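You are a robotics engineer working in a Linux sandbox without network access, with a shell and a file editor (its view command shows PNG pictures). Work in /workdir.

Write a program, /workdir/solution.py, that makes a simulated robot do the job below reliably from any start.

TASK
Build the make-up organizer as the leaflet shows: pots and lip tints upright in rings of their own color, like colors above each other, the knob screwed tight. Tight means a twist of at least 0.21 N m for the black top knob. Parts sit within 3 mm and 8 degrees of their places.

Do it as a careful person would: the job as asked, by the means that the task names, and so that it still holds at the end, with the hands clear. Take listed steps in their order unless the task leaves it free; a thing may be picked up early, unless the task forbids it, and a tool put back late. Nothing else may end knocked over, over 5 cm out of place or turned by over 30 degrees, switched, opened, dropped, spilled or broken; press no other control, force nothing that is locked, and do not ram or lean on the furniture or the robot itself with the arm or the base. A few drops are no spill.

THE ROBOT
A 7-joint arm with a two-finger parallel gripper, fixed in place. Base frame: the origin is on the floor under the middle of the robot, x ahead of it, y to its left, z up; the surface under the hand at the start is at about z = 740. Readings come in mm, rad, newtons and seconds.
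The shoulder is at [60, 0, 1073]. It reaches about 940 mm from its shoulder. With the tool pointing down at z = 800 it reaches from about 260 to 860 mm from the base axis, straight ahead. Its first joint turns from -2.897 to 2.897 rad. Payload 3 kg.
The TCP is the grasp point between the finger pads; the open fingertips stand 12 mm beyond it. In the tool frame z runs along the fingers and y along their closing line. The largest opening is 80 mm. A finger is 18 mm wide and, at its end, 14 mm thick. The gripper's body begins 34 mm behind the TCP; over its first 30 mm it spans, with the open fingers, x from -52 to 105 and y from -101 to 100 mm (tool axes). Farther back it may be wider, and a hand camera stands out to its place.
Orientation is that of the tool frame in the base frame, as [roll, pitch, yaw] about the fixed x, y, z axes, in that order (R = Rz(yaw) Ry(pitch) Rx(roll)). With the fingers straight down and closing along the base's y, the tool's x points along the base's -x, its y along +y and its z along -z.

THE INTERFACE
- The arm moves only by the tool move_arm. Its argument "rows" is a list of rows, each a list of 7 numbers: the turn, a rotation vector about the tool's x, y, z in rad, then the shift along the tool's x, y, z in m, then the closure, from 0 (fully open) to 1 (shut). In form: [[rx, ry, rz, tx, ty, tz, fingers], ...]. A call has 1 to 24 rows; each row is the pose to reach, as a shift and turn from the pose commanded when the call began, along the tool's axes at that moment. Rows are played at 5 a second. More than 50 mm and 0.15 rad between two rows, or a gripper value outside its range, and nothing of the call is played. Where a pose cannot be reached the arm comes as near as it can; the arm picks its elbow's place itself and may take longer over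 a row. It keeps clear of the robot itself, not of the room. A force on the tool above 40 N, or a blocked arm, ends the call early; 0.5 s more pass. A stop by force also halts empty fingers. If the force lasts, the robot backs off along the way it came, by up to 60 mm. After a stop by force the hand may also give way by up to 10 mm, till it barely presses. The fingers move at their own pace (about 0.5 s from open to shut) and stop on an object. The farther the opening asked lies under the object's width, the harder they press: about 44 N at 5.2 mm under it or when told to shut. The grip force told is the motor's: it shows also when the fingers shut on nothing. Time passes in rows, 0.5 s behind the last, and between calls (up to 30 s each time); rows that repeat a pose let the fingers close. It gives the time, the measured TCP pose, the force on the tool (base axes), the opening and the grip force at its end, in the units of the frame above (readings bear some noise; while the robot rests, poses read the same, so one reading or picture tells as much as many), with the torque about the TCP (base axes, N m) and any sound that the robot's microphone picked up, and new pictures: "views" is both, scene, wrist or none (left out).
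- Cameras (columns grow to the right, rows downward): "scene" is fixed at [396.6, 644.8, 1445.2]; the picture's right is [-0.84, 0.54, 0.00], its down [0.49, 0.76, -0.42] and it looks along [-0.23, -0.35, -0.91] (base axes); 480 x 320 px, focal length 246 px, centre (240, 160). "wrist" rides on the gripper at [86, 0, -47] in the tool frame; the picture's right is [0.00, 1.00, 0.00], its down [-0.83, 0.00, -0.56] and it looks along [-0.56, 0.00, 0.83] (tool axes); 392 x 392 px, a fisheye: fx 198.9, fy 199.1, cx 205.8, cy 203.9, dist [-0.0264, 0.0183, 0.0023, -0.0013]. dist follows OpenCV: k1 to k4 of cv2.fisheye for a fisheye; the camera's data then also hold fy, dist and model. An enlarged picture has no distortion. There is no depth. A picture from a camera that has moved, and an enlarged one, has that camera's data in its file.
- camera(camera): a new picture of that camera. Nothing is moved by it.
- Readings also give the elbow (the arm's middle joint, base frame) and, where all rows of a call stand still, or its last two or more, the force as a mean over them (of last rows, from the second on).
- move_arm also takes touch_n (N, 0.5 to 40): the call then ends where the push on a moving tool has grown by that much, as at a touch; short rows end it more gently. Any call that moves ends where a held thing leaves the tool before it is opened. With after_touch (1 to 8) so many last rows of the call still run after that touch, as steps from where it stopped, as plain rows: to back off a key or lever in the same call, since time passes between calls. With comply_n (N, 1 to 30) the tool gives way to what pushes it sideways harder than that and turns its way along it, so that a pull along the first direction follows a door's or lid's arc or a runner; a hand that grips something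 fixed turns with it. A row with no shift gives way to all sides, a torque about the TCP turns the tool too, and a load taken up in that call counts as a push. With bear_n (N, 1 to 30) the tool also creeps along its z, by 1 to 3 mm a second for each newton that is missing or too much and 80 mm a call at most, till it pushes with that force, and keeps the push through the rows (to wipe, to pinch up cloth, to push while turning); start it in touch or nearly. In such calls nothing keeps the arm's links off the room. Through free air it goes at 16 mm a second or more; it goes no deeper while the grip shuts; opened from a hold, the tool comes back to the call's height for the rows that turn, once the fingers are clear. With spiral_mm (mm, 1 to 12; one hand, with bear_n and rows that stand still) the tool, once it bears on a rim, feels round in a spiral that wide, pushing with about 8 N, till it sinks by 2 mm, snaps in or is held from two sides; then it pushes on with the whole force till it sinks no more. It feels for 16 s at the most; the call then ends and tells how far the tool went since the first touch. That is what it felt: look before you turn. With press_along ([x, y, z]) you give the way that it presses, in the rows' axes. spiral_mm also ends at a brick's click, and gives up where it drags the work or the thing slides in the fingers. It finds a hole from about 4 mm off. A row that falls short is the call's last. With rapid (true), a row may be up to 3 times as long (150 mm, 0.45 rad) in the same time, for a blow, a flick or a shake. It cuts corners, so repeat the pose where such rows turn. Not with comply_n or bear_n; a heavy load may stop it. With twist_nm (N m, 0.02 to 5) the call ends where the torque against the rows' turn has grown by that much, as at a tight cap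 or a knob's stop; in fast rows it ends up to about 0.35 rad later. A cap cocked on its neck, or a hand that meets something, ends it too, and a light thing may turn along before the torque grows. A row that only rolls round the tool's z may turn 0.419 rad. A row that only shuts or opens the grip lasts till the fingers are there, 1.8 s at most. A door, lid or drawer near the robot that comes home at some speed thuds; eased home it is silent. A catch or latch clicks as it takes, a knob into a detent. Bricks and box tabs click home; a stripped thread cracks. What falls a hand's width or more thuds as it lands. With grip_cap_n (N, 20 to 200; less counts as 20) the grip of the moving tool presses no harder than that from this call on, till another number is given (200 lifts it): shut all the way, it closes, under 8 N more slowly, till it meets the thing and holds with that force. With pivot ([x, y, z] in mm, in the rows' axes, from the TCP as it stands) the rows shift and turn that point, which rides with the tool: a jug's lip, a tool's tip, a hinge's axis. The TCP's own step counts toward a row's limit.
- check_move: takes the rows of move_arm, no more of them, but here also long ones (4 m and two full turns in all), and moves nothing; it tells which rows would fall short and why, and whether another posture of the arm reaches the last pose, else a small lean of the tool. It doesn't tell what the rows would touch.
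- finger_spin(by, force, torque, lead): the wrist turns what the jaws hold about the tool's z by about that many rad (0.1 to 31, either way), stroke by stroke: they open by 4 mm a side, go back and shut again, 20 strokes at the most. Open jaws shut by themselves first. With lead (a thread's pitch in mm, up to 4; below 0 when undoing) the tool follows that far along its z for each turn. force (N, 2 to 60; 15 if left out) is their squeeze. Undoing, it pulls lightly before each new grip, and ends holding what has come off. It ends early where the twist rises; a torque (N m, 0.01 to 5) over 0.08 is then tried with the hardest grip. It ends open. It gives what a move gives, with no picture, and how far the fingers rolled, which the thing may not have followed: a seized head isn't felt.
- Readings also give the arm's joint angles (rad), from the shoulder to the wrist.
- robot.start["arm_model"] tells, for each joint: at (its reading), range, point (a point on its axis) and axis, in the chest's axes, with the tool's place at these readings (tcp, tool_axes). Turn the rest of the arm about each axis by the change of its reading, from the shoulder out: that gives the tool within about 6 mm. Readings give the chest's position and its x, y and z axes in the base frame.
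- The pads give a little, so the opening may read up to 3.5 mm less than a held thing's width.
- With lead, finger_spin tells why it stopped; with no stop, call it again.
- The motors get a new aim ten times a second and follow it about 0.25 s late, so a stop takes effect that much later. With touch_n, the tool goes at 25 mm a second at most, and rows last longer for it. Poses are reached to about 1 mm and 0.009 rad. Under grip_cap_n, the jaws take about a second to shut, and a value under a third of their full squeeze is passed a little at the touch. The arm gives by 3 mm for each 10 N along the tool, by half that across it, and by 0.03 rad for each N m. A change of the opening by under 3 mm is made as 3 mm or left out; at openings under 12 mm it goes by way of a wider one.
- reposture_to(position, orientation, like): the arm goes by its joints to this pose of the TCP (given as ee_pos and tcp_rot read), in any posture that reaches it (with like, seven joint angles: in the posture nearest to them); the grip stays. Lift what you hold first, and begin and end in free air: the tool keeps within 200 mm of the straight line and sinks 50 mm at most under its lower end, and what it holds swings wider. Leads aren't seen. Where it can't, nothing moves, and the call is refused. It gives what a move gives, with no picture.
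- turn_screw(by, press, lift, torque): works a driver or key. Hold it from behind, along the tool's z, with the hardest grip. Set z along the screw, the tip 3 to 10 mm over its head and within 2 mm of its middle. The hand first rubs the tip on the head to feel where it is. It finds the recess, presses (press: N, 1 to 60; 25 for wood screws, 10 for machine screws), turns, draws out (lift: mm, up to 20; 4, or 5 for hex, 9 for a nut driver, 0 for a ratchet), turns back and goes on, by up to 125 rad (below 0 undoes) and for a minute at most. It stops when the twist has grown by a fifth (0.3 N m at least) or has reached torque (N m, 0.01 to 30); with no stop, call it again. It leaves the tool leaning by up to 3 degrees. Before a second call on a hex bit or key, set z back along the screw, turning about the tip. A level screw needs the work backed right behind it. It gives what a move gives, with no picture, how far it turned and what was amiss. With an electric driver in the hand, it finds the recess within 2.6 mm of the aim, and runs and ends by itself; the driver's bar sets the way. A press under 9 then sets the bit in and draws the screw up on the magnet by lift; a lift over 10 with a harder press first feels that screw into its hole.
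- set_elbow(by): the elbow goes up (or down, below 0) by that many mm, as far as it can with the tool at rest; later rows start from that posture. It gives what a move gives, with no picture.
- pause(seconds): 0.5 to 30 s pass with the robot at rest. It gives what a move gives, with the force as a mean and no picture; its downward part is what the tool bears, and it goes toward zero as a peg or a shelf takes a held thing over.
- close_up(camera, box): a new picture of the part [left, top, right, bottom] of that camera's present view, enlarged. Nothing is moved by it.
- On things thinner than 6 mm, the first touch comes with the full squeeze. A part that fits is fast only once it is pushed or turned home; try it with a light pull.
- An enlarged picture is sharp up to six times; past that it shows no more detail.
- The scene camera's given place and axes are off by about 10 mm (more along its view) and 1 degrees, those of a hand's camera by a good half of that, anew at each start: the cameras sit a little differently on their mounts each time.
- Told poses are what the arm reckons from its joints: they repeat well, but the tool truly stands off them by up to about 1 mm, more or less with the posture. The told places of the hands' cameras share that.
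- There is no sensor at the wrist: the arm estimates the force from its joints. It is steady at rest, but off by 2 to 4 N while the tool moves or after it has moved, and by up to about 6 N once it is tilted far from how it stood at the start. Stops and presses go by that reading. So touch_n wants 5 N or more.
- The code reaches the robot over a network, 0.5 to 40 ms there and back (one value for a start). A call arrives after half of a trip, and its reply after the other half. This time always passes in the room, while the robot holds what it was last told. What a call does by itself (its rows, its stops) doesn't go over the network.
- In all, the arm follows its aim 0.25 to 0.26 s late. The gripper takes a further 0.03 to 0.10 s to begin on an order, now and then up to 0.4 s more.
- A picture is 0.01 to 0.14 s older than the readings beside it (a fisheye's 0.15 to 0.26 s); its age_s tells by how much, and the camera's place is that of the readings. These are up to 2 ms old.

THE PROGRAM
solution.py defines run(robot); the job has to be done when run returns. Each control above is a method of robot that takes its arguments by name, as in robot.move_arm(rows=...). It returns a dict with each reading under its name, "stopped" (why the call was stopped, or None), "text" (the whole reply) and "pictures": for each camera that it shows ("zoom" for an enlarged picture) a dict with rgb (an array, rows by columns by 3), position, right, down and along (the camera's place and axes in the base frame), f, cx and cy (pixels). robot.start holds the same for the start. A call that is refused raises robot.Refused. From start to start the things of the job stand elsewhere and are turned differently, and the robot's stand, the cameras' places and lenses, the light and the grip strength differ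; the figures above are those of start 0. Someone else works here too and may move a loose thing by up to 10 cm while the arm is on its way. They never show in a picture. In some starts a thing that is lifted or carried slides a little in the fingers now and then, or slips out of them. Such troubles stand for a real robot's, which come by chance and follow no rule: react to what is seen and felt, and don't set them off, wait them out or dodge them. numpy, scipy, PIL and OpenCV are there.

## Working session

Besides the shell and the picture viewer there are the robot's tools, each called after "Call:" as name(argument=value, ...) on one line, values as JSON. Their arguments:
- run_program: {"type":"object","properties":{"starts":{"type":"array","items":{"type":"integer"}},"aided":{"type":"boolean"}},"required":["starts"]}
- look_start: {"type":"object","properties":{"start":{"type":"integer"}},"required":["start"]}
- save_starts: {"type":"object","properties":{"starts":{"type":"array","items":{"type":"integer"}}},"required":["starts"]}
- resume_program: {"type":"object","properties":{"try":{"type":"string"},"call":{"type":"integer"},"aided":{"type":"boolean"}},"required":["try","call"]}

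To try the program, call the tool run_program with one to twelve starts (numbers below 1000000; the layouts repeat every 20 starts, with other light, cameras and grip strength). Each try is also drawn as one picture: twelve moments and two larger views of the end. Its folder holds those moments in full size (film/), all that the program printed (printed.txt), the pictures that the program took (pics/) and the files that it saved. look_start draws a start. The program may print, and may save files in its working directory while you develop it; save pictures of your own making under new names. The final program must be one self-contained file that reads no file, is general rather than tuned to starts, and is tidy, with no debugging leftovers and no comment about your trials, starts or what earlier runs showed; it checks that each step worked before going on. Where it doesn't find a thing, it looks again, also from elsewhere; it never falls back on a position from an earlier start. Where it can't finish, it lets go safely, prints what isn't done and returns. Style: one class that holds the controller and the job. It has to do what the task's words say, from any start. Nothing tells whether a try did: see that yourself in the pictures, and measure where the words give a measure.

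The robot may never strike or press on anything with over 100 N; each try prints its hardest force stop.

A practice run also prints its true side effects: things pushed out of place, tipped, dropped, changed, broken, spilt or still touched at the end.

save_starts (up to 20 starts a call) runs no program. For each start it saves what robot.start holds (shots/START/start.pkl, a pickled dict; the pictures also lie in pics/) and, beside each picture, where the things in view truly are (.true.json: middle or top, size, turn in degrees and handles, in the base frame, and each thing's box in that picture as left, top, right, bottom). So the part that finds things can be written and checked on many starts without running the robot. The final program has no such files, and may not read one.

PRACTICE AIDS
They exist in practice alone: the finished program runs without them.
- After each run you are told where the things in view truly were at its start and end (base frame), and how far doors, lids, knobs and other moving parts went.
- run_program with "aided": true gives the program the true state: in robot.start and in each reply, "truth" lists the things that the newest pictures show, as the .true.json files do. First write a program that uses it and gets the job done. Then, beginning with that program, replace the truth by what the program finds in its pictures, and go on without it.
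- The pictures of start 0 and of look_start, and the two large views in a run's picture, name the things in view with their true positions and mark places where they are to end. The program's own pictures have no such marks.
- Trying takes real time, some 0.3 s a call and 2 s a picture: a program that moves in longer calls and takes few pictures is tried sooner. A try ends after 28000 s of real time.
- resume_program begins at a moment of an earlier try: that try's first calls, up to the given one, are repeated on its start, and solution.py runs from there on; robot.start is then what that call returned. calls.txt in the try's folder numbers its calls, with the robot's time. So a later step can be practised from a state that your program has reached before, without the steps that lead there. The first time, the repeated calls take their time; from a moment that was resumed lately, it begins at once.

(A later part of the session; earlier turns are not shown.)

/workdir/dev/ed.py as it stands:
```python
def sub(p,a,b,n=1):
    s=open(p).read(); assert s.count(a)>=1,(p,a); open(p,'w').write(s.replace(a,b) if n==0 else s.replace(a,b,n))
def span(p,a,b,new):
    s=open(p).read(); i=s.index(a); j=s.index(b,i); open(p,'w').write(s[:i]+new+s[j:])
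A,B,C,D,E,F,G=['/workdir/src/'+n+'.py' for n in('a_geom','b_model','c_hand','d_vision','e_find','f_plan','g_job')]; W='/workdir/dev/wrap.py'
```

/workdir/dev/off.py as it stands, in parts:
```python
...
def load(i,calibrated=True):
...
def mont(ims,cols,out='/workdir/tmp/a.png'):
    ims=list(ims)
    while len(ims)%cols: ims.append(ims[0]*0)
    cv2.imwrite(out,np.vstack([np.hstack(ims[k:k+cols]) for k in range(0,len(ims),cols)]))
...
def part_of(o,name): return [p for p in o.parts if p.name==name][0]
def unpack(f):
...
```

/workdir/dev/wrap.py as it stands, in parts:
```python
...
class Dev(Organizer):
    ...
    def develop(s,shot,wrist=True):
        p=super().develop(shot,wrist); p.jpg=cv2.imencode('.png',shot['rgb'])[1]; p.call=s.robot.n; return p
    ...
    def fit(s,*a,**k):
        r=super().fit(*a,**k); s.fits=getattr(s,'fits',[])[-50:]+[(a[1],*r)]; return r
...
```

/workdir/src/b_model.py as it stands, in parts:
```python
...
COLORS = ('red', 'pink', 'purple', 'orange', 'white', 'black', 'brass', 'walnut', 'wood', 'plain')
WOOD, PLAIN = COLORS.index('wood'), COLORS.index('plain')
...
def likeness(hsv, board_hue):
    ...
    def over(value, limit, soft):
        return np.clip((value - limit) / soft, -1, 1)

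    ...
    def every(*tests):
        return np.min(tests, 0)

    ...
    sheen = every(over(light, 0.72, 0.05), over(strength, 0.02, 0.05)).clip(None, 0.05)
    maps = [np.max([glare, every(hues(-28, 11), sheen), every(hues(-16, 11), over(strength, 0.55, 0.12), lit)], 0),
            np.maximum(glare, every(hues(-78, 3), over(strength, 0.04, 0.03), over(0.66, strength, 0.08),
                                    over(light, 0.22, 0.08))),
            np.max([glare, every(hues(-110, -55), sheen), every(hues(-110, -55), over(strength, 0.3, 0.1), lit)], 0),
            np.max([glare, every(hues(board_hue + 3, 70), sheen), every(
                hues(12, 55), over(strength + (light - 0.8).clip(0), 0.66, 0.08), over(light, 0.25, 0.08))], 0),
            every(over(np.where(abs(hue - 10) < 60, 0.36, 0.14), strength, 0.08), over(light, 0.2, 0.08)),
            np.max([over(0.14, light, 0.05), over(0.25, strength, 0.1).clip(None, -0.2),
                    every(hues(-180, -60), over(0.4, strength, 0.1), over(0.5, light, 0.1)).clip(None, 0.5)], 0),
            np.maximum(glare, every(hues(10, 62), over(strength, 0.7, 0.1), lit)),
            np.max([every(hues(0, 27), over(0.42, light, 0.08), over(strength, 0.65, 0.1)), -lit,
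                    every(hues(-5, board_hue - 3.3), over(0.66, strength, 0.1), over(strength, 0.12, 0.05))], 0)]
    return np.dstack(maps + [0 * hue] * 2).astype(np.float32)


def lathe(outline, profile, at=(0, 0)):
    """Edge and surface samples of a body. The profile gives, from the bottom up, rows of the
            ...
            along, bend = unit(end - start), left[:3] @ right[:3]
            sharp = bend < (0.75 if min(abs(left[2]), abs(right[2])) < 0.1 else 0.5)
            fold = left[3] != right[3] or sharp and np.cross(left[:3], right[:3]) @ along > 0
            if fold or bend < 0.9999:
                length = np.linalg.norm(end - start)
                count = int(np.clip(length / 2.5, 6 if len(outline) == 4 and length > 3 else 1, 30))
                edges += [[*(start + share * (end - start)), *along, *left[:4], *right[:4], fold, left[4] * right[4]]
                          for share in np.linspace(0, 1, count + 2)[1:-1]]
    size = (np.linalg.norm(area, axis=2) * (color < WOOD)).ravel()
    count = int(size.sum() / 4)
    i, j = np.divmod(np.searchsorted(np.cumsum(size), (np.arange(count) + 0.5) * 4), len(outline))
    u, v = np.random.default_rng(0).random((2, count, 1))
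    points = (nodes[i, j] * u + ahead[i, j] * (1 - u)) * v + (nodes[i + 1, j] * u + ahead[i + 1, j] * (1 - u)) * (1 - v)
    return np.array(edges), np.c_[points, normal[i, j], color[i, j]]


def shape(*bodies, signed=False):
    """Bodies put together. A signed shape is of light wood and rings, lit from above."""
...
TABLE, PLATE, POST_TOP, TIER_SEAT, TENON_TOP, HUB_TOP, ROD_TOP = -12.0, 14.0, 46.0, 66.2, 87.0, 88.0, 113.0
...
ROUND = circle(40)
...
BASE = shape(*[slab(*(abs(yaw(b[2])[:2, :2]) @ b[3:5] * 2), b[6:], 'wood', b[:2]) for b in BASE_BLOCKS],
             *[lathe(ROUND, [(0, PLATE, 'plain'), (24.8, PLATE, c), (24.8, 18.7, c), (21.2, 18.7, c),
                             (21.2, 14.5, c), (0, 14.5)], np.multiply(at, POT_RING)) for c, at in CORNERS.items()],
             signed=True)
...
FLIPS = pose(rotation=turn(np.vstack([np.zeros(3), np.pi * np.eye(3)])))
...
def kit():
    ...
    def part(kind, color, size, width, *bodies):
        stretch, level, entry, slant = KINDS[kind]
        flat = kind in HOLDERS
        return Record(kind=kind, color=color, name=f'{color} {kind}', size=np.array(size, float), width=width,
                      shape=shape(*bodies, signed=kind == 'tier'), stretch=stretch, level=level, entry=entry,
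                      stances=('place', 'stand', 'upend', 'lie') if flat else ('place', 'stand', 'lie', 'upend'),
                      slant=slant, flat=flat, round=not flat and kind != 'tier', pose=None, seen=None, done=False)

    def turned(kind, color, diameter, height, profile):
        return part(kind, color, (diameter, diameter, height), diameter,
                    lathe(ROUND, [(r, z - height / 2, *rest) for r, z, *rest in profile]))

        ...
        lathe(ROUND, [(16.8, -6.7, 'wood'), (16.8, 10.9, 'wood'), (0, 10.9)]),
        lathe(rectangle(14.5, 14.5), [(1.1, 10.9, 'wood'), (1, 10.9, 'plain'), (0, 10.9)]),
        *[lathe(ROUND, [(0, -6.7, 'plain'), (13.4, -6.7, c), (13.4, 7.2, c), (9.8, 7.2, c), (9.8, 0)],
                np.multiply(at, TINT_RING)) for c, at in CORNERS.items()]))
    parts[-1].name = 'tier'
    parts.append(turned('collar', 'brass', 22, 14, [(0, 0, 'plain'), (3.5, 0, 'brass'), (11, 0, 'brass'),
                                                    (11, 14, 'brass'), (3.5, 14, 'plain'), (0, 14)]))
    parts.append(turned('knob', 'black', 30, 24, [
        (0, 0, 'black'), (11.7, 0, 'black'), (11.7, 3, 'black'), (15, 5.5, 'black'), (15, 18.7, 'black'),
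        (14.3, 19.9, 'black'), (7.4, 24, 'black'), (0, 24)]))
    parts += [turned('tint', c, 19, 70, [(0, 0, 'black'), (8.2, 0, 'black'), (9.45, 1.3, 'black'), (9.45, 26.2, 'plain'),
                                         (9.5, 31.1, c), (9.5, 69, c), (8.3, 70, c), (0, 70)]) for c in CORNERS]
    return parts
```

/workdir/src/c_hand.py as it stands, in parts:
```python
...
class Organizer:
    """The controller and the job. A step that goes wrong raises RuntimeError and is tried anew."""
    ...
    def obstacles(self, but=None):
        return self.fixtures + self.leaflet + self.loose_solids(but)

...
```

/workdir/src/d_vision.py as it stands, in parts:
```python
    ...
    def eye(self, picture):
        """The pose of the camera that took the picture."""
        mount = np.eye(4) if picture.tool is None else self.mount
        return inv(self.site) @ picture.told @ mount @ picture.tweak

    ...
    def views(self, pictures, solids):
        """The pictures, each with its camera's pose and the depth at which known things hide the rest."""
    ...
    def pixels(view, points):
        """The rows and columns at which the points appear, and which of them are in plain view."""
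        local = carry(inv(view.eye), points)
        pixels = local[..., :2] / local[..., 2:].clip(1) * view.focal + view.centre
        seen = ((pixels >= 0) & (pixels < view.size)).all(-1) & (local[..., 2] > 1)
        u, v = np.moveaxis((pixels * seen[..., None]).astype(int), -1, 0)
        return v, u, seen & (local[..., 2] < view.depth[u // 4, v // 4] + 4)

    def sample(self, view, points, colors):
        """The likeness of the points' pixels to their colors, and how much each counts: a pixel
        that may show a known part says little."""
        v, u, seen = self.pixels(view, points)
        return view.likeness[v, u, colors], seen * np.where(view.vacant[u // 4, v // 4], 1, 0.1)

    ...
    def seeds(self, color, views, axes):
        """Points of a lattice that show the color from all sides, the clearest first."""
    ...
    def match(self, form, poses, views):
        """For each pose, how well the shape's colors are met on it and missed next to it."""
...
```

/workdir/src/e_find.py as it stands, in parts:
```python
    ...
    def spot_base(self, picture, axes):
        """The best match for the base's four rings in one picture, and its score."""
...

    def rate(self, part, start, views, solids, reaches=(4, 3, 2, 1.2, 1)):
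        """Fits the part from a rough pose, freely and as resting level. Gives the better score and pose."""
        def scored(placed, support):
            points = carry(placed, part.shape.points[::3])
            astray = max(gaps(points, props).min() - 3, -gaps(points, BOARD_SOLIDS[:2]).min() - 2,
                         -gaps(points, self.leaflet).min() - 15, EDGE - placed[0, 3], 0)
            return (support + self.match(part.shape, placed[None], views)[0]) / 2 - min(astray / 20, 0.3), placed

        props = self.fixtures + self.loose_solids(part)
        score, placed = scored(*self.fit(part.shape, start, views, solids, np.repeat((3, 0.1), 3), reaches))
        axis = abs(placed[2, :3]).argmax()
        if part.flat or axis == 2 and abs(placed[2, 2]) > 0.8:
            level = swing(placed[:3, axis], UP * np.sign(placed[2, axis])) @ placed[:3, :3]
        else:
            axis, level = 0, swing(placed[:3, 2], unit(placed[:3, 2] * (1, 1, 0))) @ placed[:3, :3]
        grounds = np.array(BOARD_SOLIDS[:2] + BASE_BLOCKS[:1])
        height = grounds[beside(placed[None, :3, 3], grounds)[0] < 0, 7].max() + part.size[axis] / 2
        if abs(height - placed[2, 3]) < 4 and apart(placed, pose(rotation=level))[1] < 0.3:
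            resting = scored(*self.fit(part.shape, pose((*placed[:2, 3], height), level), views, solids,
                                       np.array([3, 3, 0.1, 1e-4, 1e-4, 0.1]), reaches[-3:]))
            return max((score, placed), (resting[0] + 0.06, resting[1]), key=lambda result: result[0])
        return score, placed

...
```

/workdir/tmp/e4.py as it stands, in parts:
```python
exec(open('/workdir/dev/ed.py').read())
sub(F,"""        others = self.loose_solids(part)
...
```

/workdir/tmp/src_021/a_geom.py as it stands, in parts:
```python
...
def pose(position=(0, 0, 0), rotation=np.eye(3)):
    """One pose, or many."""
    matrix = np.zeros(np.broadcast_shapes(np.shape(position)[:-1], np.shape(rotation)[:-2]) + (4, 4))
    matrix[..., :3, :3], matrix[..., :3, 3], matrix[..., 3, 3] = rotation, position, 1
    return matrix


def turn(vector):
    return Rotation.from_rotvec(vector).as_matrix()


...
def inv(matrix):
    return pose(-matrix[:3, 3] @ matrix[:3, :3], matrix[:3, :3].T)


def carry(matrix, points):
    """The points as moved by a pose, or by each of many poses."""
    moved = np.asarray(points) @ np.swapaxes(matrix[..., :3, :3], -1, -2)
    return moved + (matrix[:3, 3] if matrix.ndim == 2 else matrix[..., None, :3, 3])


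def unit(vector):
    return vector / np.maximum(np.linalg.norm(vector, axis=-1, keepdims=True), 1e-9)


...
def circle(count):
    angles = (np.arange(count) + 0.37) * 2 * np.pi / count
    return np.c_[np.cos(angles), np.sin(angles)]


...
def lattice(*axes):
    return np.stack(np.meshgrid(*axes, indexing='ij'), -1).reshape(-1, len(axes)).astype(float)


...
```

View /workdir/tmp/a.png

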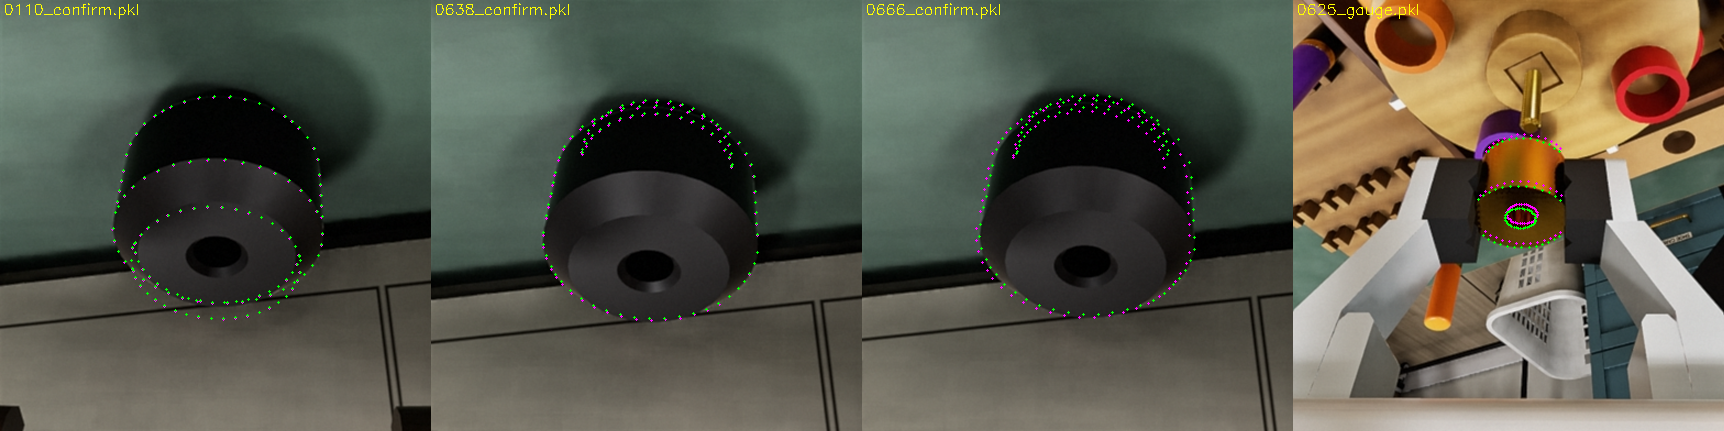

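```bash
cd /workdir && cat runs/023_start23/pics/001_scene.json; head -20 runs/023_start23/calls.txt | cut -c1-150; cat > tmp/b1.py <<'E'
exec(open('/workdir/dev/off.py').read())
import json
def shot(f):
    d=json.load(open(f+'.json')); d['rgb']=cv2.imread(f+'.png')[:,:,::-1]; return d
st=pickle.load(open('/workdir/shots/3/start.pkl','rb'))
o=Organizer(Record(start=st))
room = np.arange(-100, 1000, 6), np.arange(-1000, 1000, 6)
for n in ('000','001','005','011','017'):
    p=o.develop(shot(f'/workdir/runs/023_start23/pics/{n}_scene'),wrist=False)
    v=o.views([p],[]); s=o.seeds('purple',v,(*room,[PLATE]))
    sc,T=o.spot_base(p,room); print(n,len(s),s[:8,:2].tolist(),round(sc,2),None if T is None else T[:3,3])
E
python tmp/b1.py
```

```text
{"position": [54.7, 493.2, 1286.3], "right": [-0.8239, -0.5667, 0.0], "down": [-0.4751, 0.6907, -0.5451], "along": [0.3089, -0.4492, -0.8383], "f": 193.0, "cx": 240.0, "cy": 160.0, "age_s": 0.064}1 0.3 s camera
2 0.7 s check_move
3 3.9 s move_arm
4 3.9 s close_up
5 4.0 s camera
6 4.4 s check_move
7 9.0 s move_arm
8 11.7 s move_arm
9 11.7 s close_up
10 11.8 s camera
11 12.3 s check_move
12 16.9 s move_arm
13 19.6 s move_arm
14 19.6 s close_up
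15 19.7 s camera
16 20.2 s check_move
17 20.3 s check_move
18 24.9 s move_arm
19 29.4 s move_arm
20 33.9 s move_arm
000 51 [[482.0, 200.0], [212.0, 230.0], [338.0, 338.0], [770.0, 686.0], [530.0, 536.0], [578.0, 254.0], [440.0, 26.0], [578.0, 668.0]] 0.22 [400.37 347.95   0.  ]
001 54 [[482.0, 200.0], [212.0, 230.0], [338.0, 338.0], [770.0, 686.0], [530.0, 536.0], [578.0, 254.0], [440.0, 26.0], [578.0, 668.0]] 0.23 [399.23 348.39   0.  ]
005 55 [[482.0, 200.0], [212.0, 230.0], [338.0, 338.0], [770.0, 686.0], [530.0, 536.0], [578.0, 254.0], [440.0, 26.0], [584.0, 290.0]] 0.24 [398.97 348.32   0.  ]
011 64 [[212.0, 230.0], [482.0, 200.0], [338.0, 338.0], [770.0, 686.0], [530.0, 536.0], [578.0, 254.0], [440.0, 26.0], [584.0, 290.0]] 0.2 [404.05 343.92   0.  ]
017 67 [[212.0, 230.0], [482.0, 200.0], [338.0, 338.0], [770.0, 686.0], [530.0, 536.0], [578.0, 254.0], [440.0, 26.0], [548.0, 680.0]] 0.22 [401.32 347.63   0.  ]
```

```bash
cd /workdir && cat > tmp/b2.py <<'E'
exec(open('/workdir/dev/off.py').read())
ims=[cv2.imread(f'/workdir/runs/023_start23/pics/{n}_zoom.png') for n in ('004','010','016','026')]
ims=[cv2.resize(i,(392,392)) for i in ims]
K=[]
for f in sorted(glob.glob('/workdir/runs/*/*_*.pkl')):
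    if 'state' in f or 'survey' in f: continue
    try: d=pickle.load(open(f,'rb'))
    except Exception as e: continue
    if isinstance(d,dict) and d.get('part')=='black knob': K.append(f); print(f,len(d['pictures']),end='; ')
mont(ims,4)
E
python tmp/b2.py; grep -n "knob" runs/023_start28/log.txt | cut -c1-140
```

```text
/workdir/runs/020_start1/0424_confirm.pkl 1; /workdir/runs/020_start1/0430_gauge.pkl 1; /workdir/runs/020_start1/0443_confirm.pkl 1; /workdir/runs/022_start22/0105_locate.pkl 3; /workdir/runs/023_start28/0106_locate.pkl 3; /workdir/runs/023_start28/0110_confirm.pkl 1; /workdir/runs/023_start28/0122_locate.pkl 3; /workdir/runs/023_start28/0133_locate.pkl 3; /workdir/runs/023_start28/0638_confirm.pkl 1; /workdir/runs/023_start28/0650_locate.pkl 3; /workdir/runs/023_start28/0661_locate.pkl 3; /workdir/runs/023_start28/0666_confirm.pkl 1; 16:  93 t170 locate black knob 0.54 [196.3 -70.7  -0.1] ax[ 0.  0. -1.] yaw-4.5  9.6s
18: 106 t221 locate black knob 0.49 [196.5 -70.9   0.2] ax[ 0.  0. -1.] yaw-3.7  1.8s
20: 106 t221 PLAN black knob stand none 1.5s
21: 106 t221 PLAN black knob lie none 1.6s
22: 107 t221 PLAN black knob upend risk 8.2 w30 at [-0.5 -0.   6.3] lean -0.12 head -15 3.5s
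23: 110 t241 confirm black knob FAIL sup 0.43 match 0.19 d [-0.1  0.1  0. ] -4
24: 110 t241 !! TROUBLE RuntimeError('the black knob is not where it was')
25: 122 t260 locate black knob 0.52 [196.4 -70.8   0. ] ax[ 0. -0. -1.] yaw42.3  1.3s
26: 133 t276 locate black knob 0.55 [196.3 -70.8   0. ] ax[-0. -0.  1.] yaw-159.3  1.3s
266: 635 t1166 PLAN black knob place risk 8.1 w30 at [0.5 0.  6.7] lean -0.14 head -15 1.5s
267: 638 t1176 confirm black knob FAIL sup 0.37 match 0.38 d [-0.3  0.1  0. ] -16
268: 638 t1176 !! TROUBLE RuntimeError('the black knob is not where it was')
269: 650 t1194 locate black knob 0.52 [196.4 -71.2   0.1] ax[ 0. -0. -1.] yaw11.8  1.5s
270: 661 t1211 locate black knob 0.51 [196.4 -71.   -0. ] ax[-0.  0.  1.] yaw-45.2  1.8s
272: 664 t1219 PLAN black knob place risk 9.1 w30 at [ 0.  -0.   8.1] lean -0.14 head -15 1.4s
273: 666 t1224 confirm black knob FAIL sup 0.33 match 0.34 d [-0.5  0.8  0. ] -1
274: 666 t1224 !! TROUBLE RuntimeError('the black knob is not where it was')
```

View /workdir/tmp/a.png

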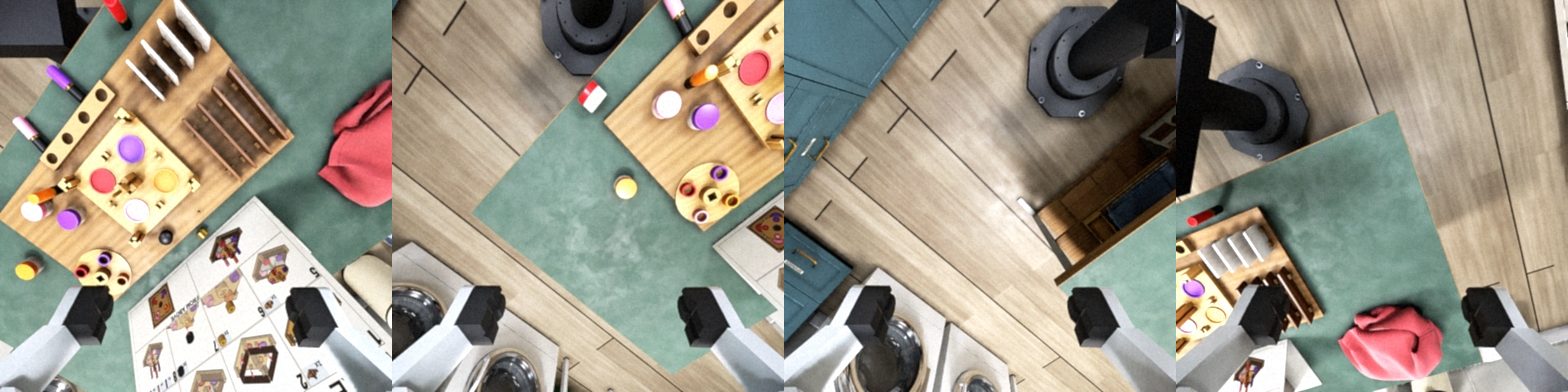

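```bash
cd /workdir && cat > tmp/k1.py <<'E'
exec(open('/workdir/dev/off.py').read())
ims=[]
def crop(o,p,T,r=24,size=300):
    E=inv(o.eye(p)); c=carry(E,T[:3,3]); u=c[:2]/c[2]*p.focal+p.centre; h=r*p.focal/c[2]; s=size/2/h
    M=np.array([[s,0,size/2-s*(u[0]-.5)],[0,s,size/2-s*(u[1]-.5)]]); im=cv2.warpAffine(p.rgb[:,:,::-1],M,(size,size),flags=cv2.INTER_CUBIC)
    return (255*(im/255.)**.55).astype(np.uint8)
for f in ['020_start1/0424_confirm','020_start1/0443_confirm','020_start1/0430_gauge','022_start22/0105_locate','023_start28/0106_locate','023_start28/0110_confirm','023_start28/0133_locate','023_start28/0661_locate']:
    o,P,d=unpack(f'/workdir/runs/{f}.pkl')
    for p in P[:3 if '022' in f or '0106' in f else 1]: ims.append(crop(o,p,d['result'][1]))
mont(ims,6)
E
python tmp/k1.py
```

```text
(no output)
```

View /workdir/tmp/a.png

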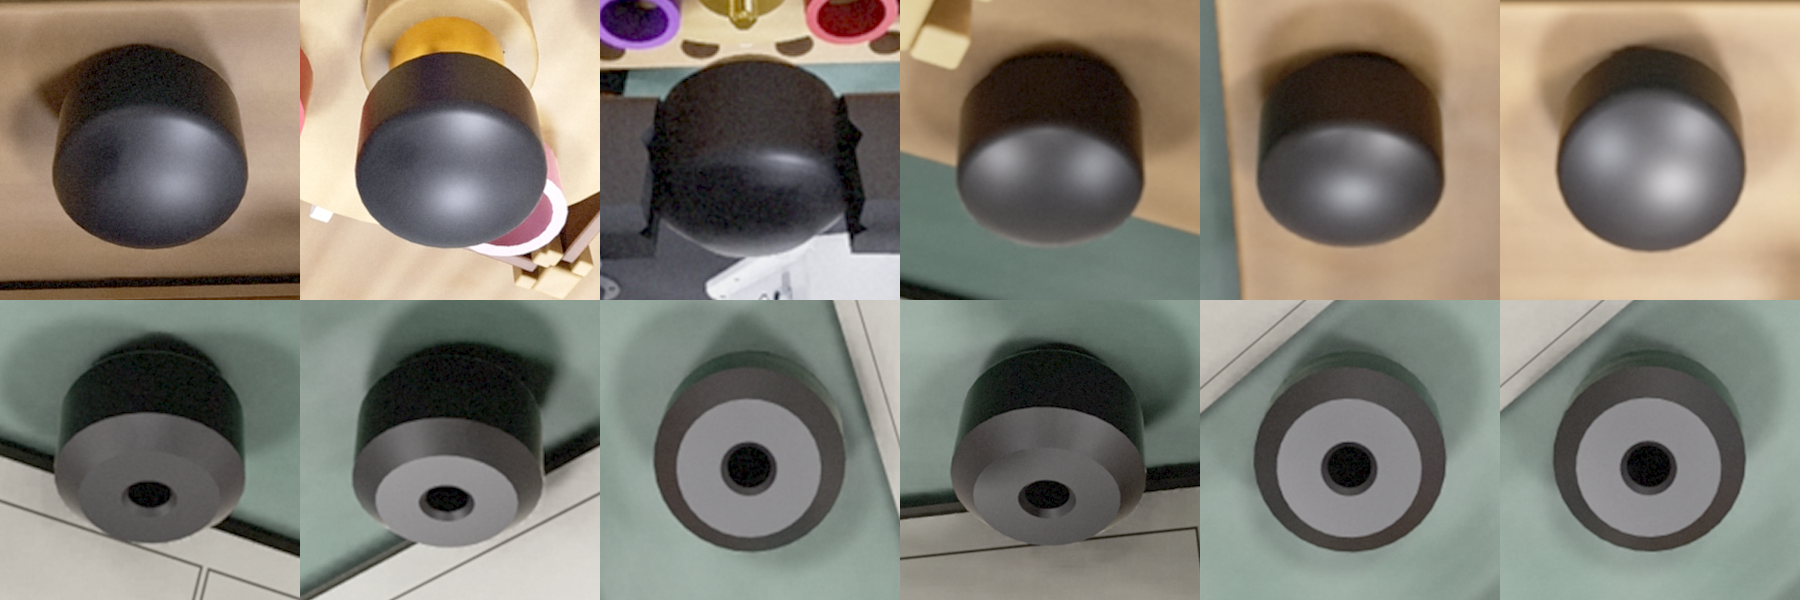

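```bash
cd /workdir && cat > tmp/k2.py <<'E'
exec(open('/workdir/dev/off.py').read())
sets=[]
for f,up in [('020_start1/0424_confirm',1),('020_start1/0443_confirm',1),('022_start22/0105_locate',1),('023_start28/0106_locate',0),('023_start28/0133_locate',0),('023_start28/0661_locate',0),('023_start28/0110_confirm',0)]:
    o,P,d=unpack(f'/workdir/runs/{f}.pkl'); T=pose(d['result'][1][:3,3],np.eye(3) if up else turn([np.pi,0,0])); k=part_of(o,'black knob')
    sets.append((o,o.views(P,o.obstacles(k)),T,up))
def form(x):
    rh,rf,zc,zt,r2,z2,r3=x
    pr=[(0,0,'plain'),(rh,0,'black'),(rf,0,'plain'),(15,zc,'black'),(15,zt,'plain'),(r2,z2,'plain'),(r3,24,'plain'),(0,24)]
    return shape(lathe(ROUND,[(r,z-12,*a) for r,z,*a in pr]))
def ev(x):
    F=form(x); return np.array([o.fit(F,T,V,[],np.array([1,1,.3,1e-4,1e-4,1e-4]),(2,1.2,1))[1] for o,V,T,up in sets])
x=np.array([3.5,11,4.5,19,12,22,6.]); best=ev(x); print(best)
for step in (1,.5,.25):
  for _ in range(2):
    for i in range(7):
        for s in (step,-step):
            y=x.copy(); y[i]+=s; e=ev(y)
            if e.sum()>best.sum(): x,best=y,e
  print(x,best)
E
python tmp/k2.py
```

```text
[0.5  0.6  0.49 0.46 0.5  0.47 0.43]
[ 4.5 11.   4.5 19.  12.  22.   6. ] [0.5  0.6  0.49 0.61 0.7  0.63 0.58]
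[ 4.5 11.   4.  19.  12.  22.   6. ] [0.49 0.55 0.53 0.61 0.73 0.65 0.63]
[ 4.25 11.    4.   19.   12.25 22.    6.  ] [0.49 0.56 0.54 0.61 0.74 0.65 0.68]
```

```bash
cd /workdir && python - <<'E'
exec(open('/workdir/dev/ed.py').read())
span(B,"        (0, 0, 'black'), (11.7, 0","    parts += [turned('tint'","""        (0, 0, 'plain'), (4.25, 0, 'black'), (11, 0, 'plain'), (15, 4, 'black'), (15, 18.7, 'black'),
        (14.3, 19.9, 'black'), (11.5, 22, 'black'), (6, 24, 'black'), (0, 24)]))
""")
sub(B,"""            np.max([over(0.14, light, 0.05), over(0.25, strength, 0.1).clip(None, -0.2),
""","""            np.max([over(0.14, light, 0.05), every(over(0.2, strength, 0.1), 0.1 + 0.3 * over(0.45, light, 0.1)),
""")
sub(E,"""            return (support + self.match(part.shape, placed[None], views)[0]) / 2 - min(astray / 20, 0.3), placed
""","""            bonus = 0.15 * self.bore(placed, views) if part.kind == 'knob' else 0
            return (support + self.match(part.shape, placed[None], views)[0]) / 2 - min(astray / 20, 0.3) + bonus, placed
""")
sub(E,"""    def rate(self, part, start""","""    def bore(self, placed, views):
        \"\"\"How plainly the knob's hole shows as a dark spot where this pose has it, from -1 to 1.\"\"\"
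        points = carry(placed, [(*at, -12) for radius in (1.6, 7.5) for at in radius * circle(12)])
        shades = []
        for view in views:
            v, u, seen = self.pixels(view, points)
            if seen.all() and unit(points[0] - view.eye[:3, 3]) @ placed[:3, 2] > 0.35:
                hole, face = np.median(view.hsv[v, u, 2].reshape(2, -1), 1) + 0.02
                shades.append(np.clip((0.7 - hole / face) / 0.25, -1, 1))
        return np.sum(shades) / (len(shades) + 0.5)

    def rate(self, part, start""")
E
cat > tmp/k3.py <<'E'
exec(open('/workdir/dev/off.py').read())
for f,up in [('020_start1/0424_confirm',1),('020_start1/0443_confirm',1),('022_start22/0105_locate',1),('023_start28/0106_locate',0),('023_start28/0122_locate',0),('023_start28/0133_locate',0),('023_start28/0661_locate',0),('023_start28/0110_confirm',0)]:
    o,P,d=unpack(f'/workdir/runs/{f}.pkl'); k=part_of(o,'black knob'); S=o.obstacles(k); V=o.views(P,S); out=[]
    for R in (np.eye(3),turn([np.pi,0,0])):
        T=pose(d['result'][1][:3,3],R); s,Q=o.rate(k,T,V,S); out.append((round(s,2),round(o.match(k.shape,Q[None],V)[0],2),round(o.bore(Q,V),2)))
    print(f,up,[tuple(map(float,x)) for x in out])
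E
python tmp/k3.py; cat tmp/v12.py
```

```text
020_start1/0424_confirm 1 [(0.64, 0.55, 0.0), (0.38, 0.57, -0.6700000166893005)]
020_start1/0443_confirm 1 [(0.42, 0.1, 0.0), (0.2, 0.11, -0.6700000166893005)]
022_start22/0105_locate 1 [(0.59, 0.48, 0.0), (0.28, 0.46, -0.6299999952316284)]
023_start28/0106_locate 0 [(0.58, 0.45, 0.0), (0.67, 0.38, 0.8600000143051147)]
023_start28/0122_locate 0 [(0.62, 0.46, 0.0), (0.7, 0.38, 0.8600000143051147)]
023_start28/0133_locate 0 [(0.61, 0.51, 0.0), (0.73, 0.39, 0.8600000143051147)]
023_start28/0661_locate 0 [(0.59, 0.51, 0.0), (0.69, 0.4, 0.8600000143051147)]
023_start28/0110_confirm 0 [(0.47, 0.38, 0.0), (0.67, 0.37, 0.6700000166893005)]
exec(open('/workdir/dev/off.py').read())
for r in sys.argv[1:]:
  for f in sorted(glob.glob(f'/workdir/runs/{r}*/*_survey.pkl')):
    o,P,d=unpack(f); o.find_leaflet(P); o.find_in_holders(P); print(f.split('/')[-2],sum(p.pose is not None for p in o.parts))
    for part in sorted(o.parts[8:],key=lambda p:-p.size.prod()):
        t=time.time(); s,T=o.locate(part,P,(-260,-520,-6),(230,480,150)); print(f'  {part.name} {s:.2f}',None if T is None else (T[:3,3].round().astype(int).tolist(),round(float(T[2,2]),2)),f'{time.time()-t:.0f}s')
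        if s>.4: o.note(part,T)
```

```bash
cd /workdir && python - <<'E'
exec(open('/workdir/dev/ed.py').read())
sub(E,"""            bonus = 0.15 * self.bore(placed, views) if part.kind == 'knob' else 0
            return (support + self.match(part.shape, placed[None], views)[0]) / 2 - min(astray / 20, 0.3) + bonus, placed
""","""            return (support + self.match(part.shape, placed[None], views)[0]) / 2 - min(astray / 20, 0.3), placed
""")
sub(E,"""        axis = abs(placed[2, :3]).argmax()
        if part.flat or axis""","""        if part.kind == 'knob' and self.bore(placed @ FLIPS[1], views) > self.bore(placed, views):
            score, placed = scored(*self.fit(part.shape, placed @ FLIPS[1], views, solids, np.repeat((3, 0.1), 3), reaches))
        axis = abs(placed[2, :3]).argmax()
        if part.flat or axis""")
E
python tmp/k3.py | cut -c1-90; sed -n 27,68p runs/023_start28/log.txt | sed 's/  */ /g' | cut -c1-170; grep -n "^ *56[0-9]" runs/023_start28/log.txt | sed 's/  */ /g' | cut -c1-170;  grep -n "^ *55[0-9]" runs/023_start28/log.txt | sed 's/  */ /g' | cut -c1-170
```

```text
020_start1/0424_confirm 1 [(0.64, 0.55, 0.0), (0.62, 0.5, 0.0)]
020_start1/0443_confirm 1 [(0.42, 0.1, 0.0), (0.43, 0.12, 0.0)]
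022_start22/0105_locate 1 [(0.59, 0.48, 0.0), (0.59, 0.49, 0.0)]
023_start28/0106_locate 0 [(0.55, 0.39, 0.8600000143051147), (0.55, 0.38, 0.86000001430511
023_start28/0122_locate 0 [(0.58, 0.39, 0.8600000143051147), (0.57, 0.38, 0.86000001430511
023_start28/0133_locate 0 [(0.61, 0.39, 0.8600000143051147), (0.61, 0.39, 0.86000001430511
023_start28/0661_locate 0 [(0.56, 0.39, 0.8600000143051147), (0.56, 0.4, 0.860000014305114
023_start28/0110_confirm 0 [(0.57, 0.37, 0.6700000166893005), (0.57, 0.37, 0.6700000166893
 135 t276 PLAN walnut rail place risk 7.6 w5.000000000000013 at [-48.8 -0. 14. ] lean -0.00 head -180 2.2s
 139 t291 confirm walnut rail ok sup 0.78 match -0.06 d [-0.7 -0.1 0. ] -1
 143 t296 took 4.4 
 146 t302 gauge sup 0.78 d [-0.2 -0.4 -0.2] [-4. -2. 2.] wide 0.79 [-0.1 -0.3 -1.2] [ -2. -13. 1.] TRUE[ 0.4 0.2 -2.5] tilt 0/0
 146 t302 hover place [ -0. -81. 29.] lean 0.00 head 180
 146 t302 align sup 0.72 [ 0.3 -0.1 0.6] [-0. 0. 1.]
 147 t304 settle 1 [ 0.2 0. -0.1] [3. 2. 1.]
 147 t304 height [ 0.1 0. 35. ] F [ 1.4 0.1 -0.9] M [-0.45 0.18 0.22]
 148 t305 height [ 0. 0. 27.2] F [-1.2 0.4 2.3] M [-0.48 -0.14 0.11]
 149 t306 height [-0.3 0. 26.8] F [-0.8 0.6 0.5] M [-0.37 -0.06 0.1 ]
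 150 t307 insert MISSED
 152 t309 gauge sup 0.77 d [-0.3 -0.2 -0.2] [-3. -1. 1.] wide 0.79 [ 0.5 0.1 -3.1] [ 1. -28. -1.] TRUE[ 1.1 -0.1 -1.8] tilt 0/0
 152 t309 hover place [ -0. -81. 29.] lean 0.00 head -180
 152 t309 align sup 0.72 [0.4 0. 0.5] [-0. 0. 1.]
 155 t314 settle 3 [-0.1 -0.5 0.3] [ 3. -1. 1.]
 155 t314 height [-0. -0.5 35.3] F [0.7 1.3 0.2] M [-0.28 0.01 -0.04]
 156 t316 height [-0. -0.1 27.2] F [-0.1 0.3 1. ] M [-0.19 0.06 -0.05]
 157 t317 height [-0.2 0.1 27. ] F [-1.1 -1.3 0.8] M [-0.08 0.04 -0.08]
 158 t318 insert MISSED
 160 t320 gauge sup 0.80 d [-0.1 -0.3 -0. ] [-3. -2. 2.] wide 0.80 [-0.5 -0.3 -0. ] [-3. -6. 2.] TRUE[ 0. 0. -2.4] tilt 0/0
 160 t320 hover place [ -0. -81. 29.] lean 0.00 head -180
 160 t320 align sup 0.72 [0.5 0. 0.4] [-0. 0. 2.]
 163 t325 settle 3 [-0.2 -0.1 0.2] [ 3. -2. 3.]
 163 t325 height [-0.1 -0.2 35.1] F [-0.1 0.7 -0.9] M [-0.15 -0.12 -0.11]
 164 t326 height [-0.3 0.2 28.4] F [-0.5 -1.2 0.4] M [ 0.11 -0.23 -0.09]
 165 t327 height [-0.5 0.1 28.1] F [-0.8 -0.1 0.9] M [ 0.06 -0.15 0.03]
 166 t328 insert MISSED
 168 t330 gauge sup 0.75 d [-0.4 -0. -0.2] [-2. -0. 2.] wide 0.79 [-0.5 0.1 -1. ] [ -1. -11. -0.] TRUE[ 1. -0.3 -1.8] tilt 0/0
 168 t330 hover place [ -0. -81. 29.] lean 0.00 head -180
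 168 t330 align sup 0.73 [0.4 0. 0.7] [-0. 1. 1.]
 171 t335 settle 3 [-0.1 -0.7 0.3] [ 2. -0. 2.]
 171 t335 height [-0.1 -0.7 35.3] F [0.6 0.8 0.9] M [-0.19 0.08 -0.02]
 172 t338 height [ 0.9 -0. -0.5] F [-1.9 -2.3 3.4] M [-0.12 0.06 0.08]
 175 t342 confirm walnut rail ok sup 0.81 match 0.06 d [-0.1 0.5 0. ] -2
 175 t342 == delivered walnut rail place True 
 177 t342 PLAN walnut rail place risk 7.4 w5.000000000000015 at [-41.3 -0. 14. ] lean -0.00 head -180 2.1s
 180 t350 confirm walnut rail ok sup 0.75 match 0.04 d [-0.7 -0.3 0. ] -1
 184 t355 took 4.4 
 187 t361 gauge sup 0.79 d [-0.5 -0.1 -0.3] [-1. -0. -1.] wide 0.81 [-0.9 -0.1 -0.4] [-0. -8. -2.] TRUE[ 0.5 0.2 -2.7] tilt 0/0
 187 t361 hover place [81. 0. 29.] lean 0.00 head 90
 187 t361 align sup 0.72 [-0. -0.2 0.4] [ 1. 0. -2.]
 189 t364 settle 2 [ 0.1 -0.2 0. ] [ 0. 2. -1.]
225: 561 t1036 took 38.8 
226: 563 t1039 gauge sup 0.81 d [ 0.1 0. -0.2] [1. 0. 0.] wide 0.81 [ 0.3 0.1 -0.4] [1. 2. 0.] TRUE[ 0. -0.1 -2.2] tilt 0/0
227: 563 t1039 hover stand [-130. -360. 4.] lean 0.06 head -0
228: 563 t1039 height [ 1.3 1.4 17.9] F [ 2.8 0.1 -0.1] M [-0.01 0.37 0.16]
221: 552 t1018 confirm pink pot ok sup 0.78 match 0.44 d [-0.4 0.7 0. ] 3
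222: 552 t1018 == delivered pink pot place True 
223: 553 t1018 PLAN orange pot place risk 8.5 w40 at [-0.8 0. 18. ] lean 0.07 head 0 3.0s
224: 557 t1030 confirm orange pot ok sup 0.82 match 0.71 d [-0.4 -0.1 0. ] 0
```

```bash
cd /workdir && cat > tmp/b3.py <<'E'
exec(open('/workdir/dev/off.py').read())
import json
def shot(f):
    d=json.load(open(f+'.json')); d['rgb']=cv2.imread(f+'.png')[:,:,::-1]; return d
st=pickle.load(open('/workdir/shots/3/start.pkl','rb'))
o=Organizer(Record(start=st))
room = np.arange(-100, 1000, 6), np.arange(-1000, 1000, 6)
ims=[]
for n in ('001_scene','004_zoom'):
    sh=shot(f'/workdir/runs/023_start23/pics/{n}'); p=o.develop(sh,wrist=False)
    v=o.views([p],[])[0]; s=o.seeds('purple',[v],(*room,[PLATE]))
    sc,T=o.spot_base(p,room); print(n,len(s),s[:8,:2].tolist(),round(sc,2),None if T is None else T[:3,3])
    P=carry(T,BASE.skin); N=BASE.normals@T[:3,:3].T
    for c in range(4):
        m=BASE.colors==c; a,_=o.sample(v,P[m],c); b,_=o.sample(v,P[m]+5*N[m],c); f=(unit(v.eye[:3,3]-P[m])*N[m]).sum(1)
        vv,uu,_=o.pixels(v,P[m]); print(COLORS[c],round(float((a*f.clip(0)).sum()/f.clip(0).sum()),2),round(float(b[abs(f)<.35].clip(0).mean()),2),np.median(v.hsv[vv,uu],0))
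    vv,uu,_=o.pixels(v,carry(T,lattice((-70,-20,20,70),(-70,70),[14]))); print('plate',np.median(v.hsv[vv,uu],0))
E
python tmp/b3.py
```

```text
001_scene 54 [[482.0, 200.0], [212.0, 230.0], [338.0, 338.0], [770.0, 686.0], [530.0, 536.0], [578.0, 254.0], [440.0, 26.0], [578.0, 668.0]] 0.24 [401.21 345.26   0.  ]
red -0.02 0.01 [18.57  0.5   0.93]
pink 0.49 0.25 [299.8    0.09   0.95]
purple 0.7 0.24 [273.79   0.42   0.89]
orange 0.15 0.13 [38.04  0.27  0.99]
plate [36.25  0.33  0.96]
004_zoom 41 [[218.0, 218.0], [476.0, 182.0], [338.0, 332.0], [566.0, 242.0], [524.0, 524.0], [680.0, 140.0], [332.0, 188.0], [452.0, 104.0]] 0.27 [394.92 313.34   0.  ]
red 0.09 0.17 [206.74   0.53   1.  ]
pink 0.25 0.1 [81.3   0.05  1.  ]
purple 0.91 0.44 [281.48   0.41   0.97]
orange 0.45 0.16 [48.02  0.45  1.  ]
plate [53.02  0.27  1.  ]
```

Call:
save_starts(starts=[100,101,102,103,104,105,106,107,108,109,110,111,112,113,114,115,116,117,118,119])

```text
shots/100: start.pkl, pics/000_scene.true.json, pics/000_wrist.true.json
shots/101: start.pkl, pics/000_scene.true.json, pics/000_wrist.true.json
shots/102: start.pkl, pics/000_scene.true.json, pics/000_wrist.true.json
shots/103: start.pkl, pics/000_scene.true.json, pics/000_wrist.true.json
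shots/104: start.pkl, pics/000_scene.true.json, pics/000_wrist.true.json
shots/105: start.pkl, pics/000_scene.true.json, pics/000_wrist.true.json
shots/106: start.pkl, pics/000_scene.true.json, pics/000_wrist.true.json
shots/107: start.pkl, pics/000_scene.true.json, pics/000_wrist.true.json
shots/108: start.pkl, pics/000_scene.true.json, pics/000_wrist.true.json
shots/109: start.pkl, pics/000_scene.true.json, pics/000_wrist.true.json
shots/110: start.pkl, pics/000_scene.true.json, pics/000_wrist.true.json
shots/111: start.pkl, pics/000_scene.true.json, pics/000_wrist.true.json
shots/112: start.pkl, pics/000_scene.true.json, pics/000_wrist.true.json
shots/113: start.pkl, pics/000_scene.true.json, pics/000_wrist.true.json
shots/114: start.pkl, pics/000_scene.true.json, pics/000_wrist.true.json
shots/115: start.pkl, pics/000_scene.true.json, pics/000_wrist.true.json
shots/116: start.pkl, pics/000_scene.true.json, pics/000_wrist.true.json
shots/117: start.pkl, pics/000_scene.true.json, pics/000_wrist.true.json
shots/118: start.pkl, pics/000_scene.true.json, pics/000_wrist.true.json
shots/119: start.pkl, pics/000_scene.true.json, pics/000_wrist.true.json
```

```bash
cd /workdir && cat > tmp/b4.py <<'E'
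exec(open('/workdir/dev/off.py').read())
import json
room = np.arange(-100, 1000, 6), np.arange(-1000, 1000, 6)
out=[]; ims=[]
for i in list(range(20))+list(range(100,120)):
    st=pickle.load(open(f'/workdir/shots/{i}/start.pkl','rb')); o=Organizer(Record(start=st)); B=pickle.load(open(f'/workdir/data/s{i%20}.pkl','rb'))[2]
    p=o.develop(st['pictures']['scene'],wrist=False); sc,T=o.spot_base(p,room)
    out.append(f"{i}:{sc:.2f}/{'-' if T is None else round(np.linalg.norm((T-B)[:2,3]))}")
    if i>=100: ims.append(cv2.resize(st['pictures']['scene']['rgb'][:,:,::-1],(360,240)))
print(' '.join(out)); mont(ims,5)
E
python tmp/b4.py; python - <<'E'
exec(open('/workdir/dev/ed.py').read())
sub(B,"(np.linalg.norm(area, axis=2) * (color < WOOD)).ravel()","(np.linalg.norm(area, axis=2) * (color < WOOD) * outer).ravel()")
E
python tmp/b4.py; python tmp/b3.py | grep -E "scene|zoom" | sed 's/\[\[.*\]\]//'
```

```text
0:0.46/10 1:0.47/25 2:0.44/11 3:0.39/23 4:0.24/5 5:0.52/15 6:0.21/15 7:0.25/2 8:0.48/10 9:0.26/5 10:0.18/7 11:0.35/10 12:0.22/13 13:0.59/11 14:0.44/9 15:0.37/21 16:0.17/21 17:0.51/5 18:0.52/28 19:0.19/17 100:0.12/150 101:0.19/22 102:0.41/12 103:0.34/22 104:0.43/44 105:0.57/17 106:0.35/14 107:0.25/19 108:0.47/2 109:0.30/10 110:0.20/2 111:0.60/23 112:0.51/13 113:0.48/11 114:0.32/16 115:0.48/18 116:0.30/14 117:0.17/11 118:0.59/12 119:0.35/10
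0:0.55/5 1:0.60/23 2:0.53/12 3:0.53/22 4:0.36/12 5:0.61/7 6:0.23/15 7:0.34/11 8:0.57/11 9:0.26/6 10:0.27/16 11:0.41/18 12:0.44/19 13:0.72/7 14:0.58/3 15:0.38/13 16:0.36/20 17:0.71/4 18:0.66/23 19:0.26/18 100:0.11/22 101:0.23/11 102:0.47/17 103:0.53/19 104:0.48/40 105:0.73/18 106:0.45/12 107:0.32/24 108:0.51/5 109:0.51/11 110:0.25/10 111:0.77/26 112:0.71/13 113:0.64/12 114:0.38/18 115:0.63/23 116:0.48/0 117:0.21/4 118:0.75/10 119:0.55/10
001_scene 54  0.28 [401.66 345.55   0.  ]
004_zoom 41  0.29 [401.11 315.65   0.  ]
```

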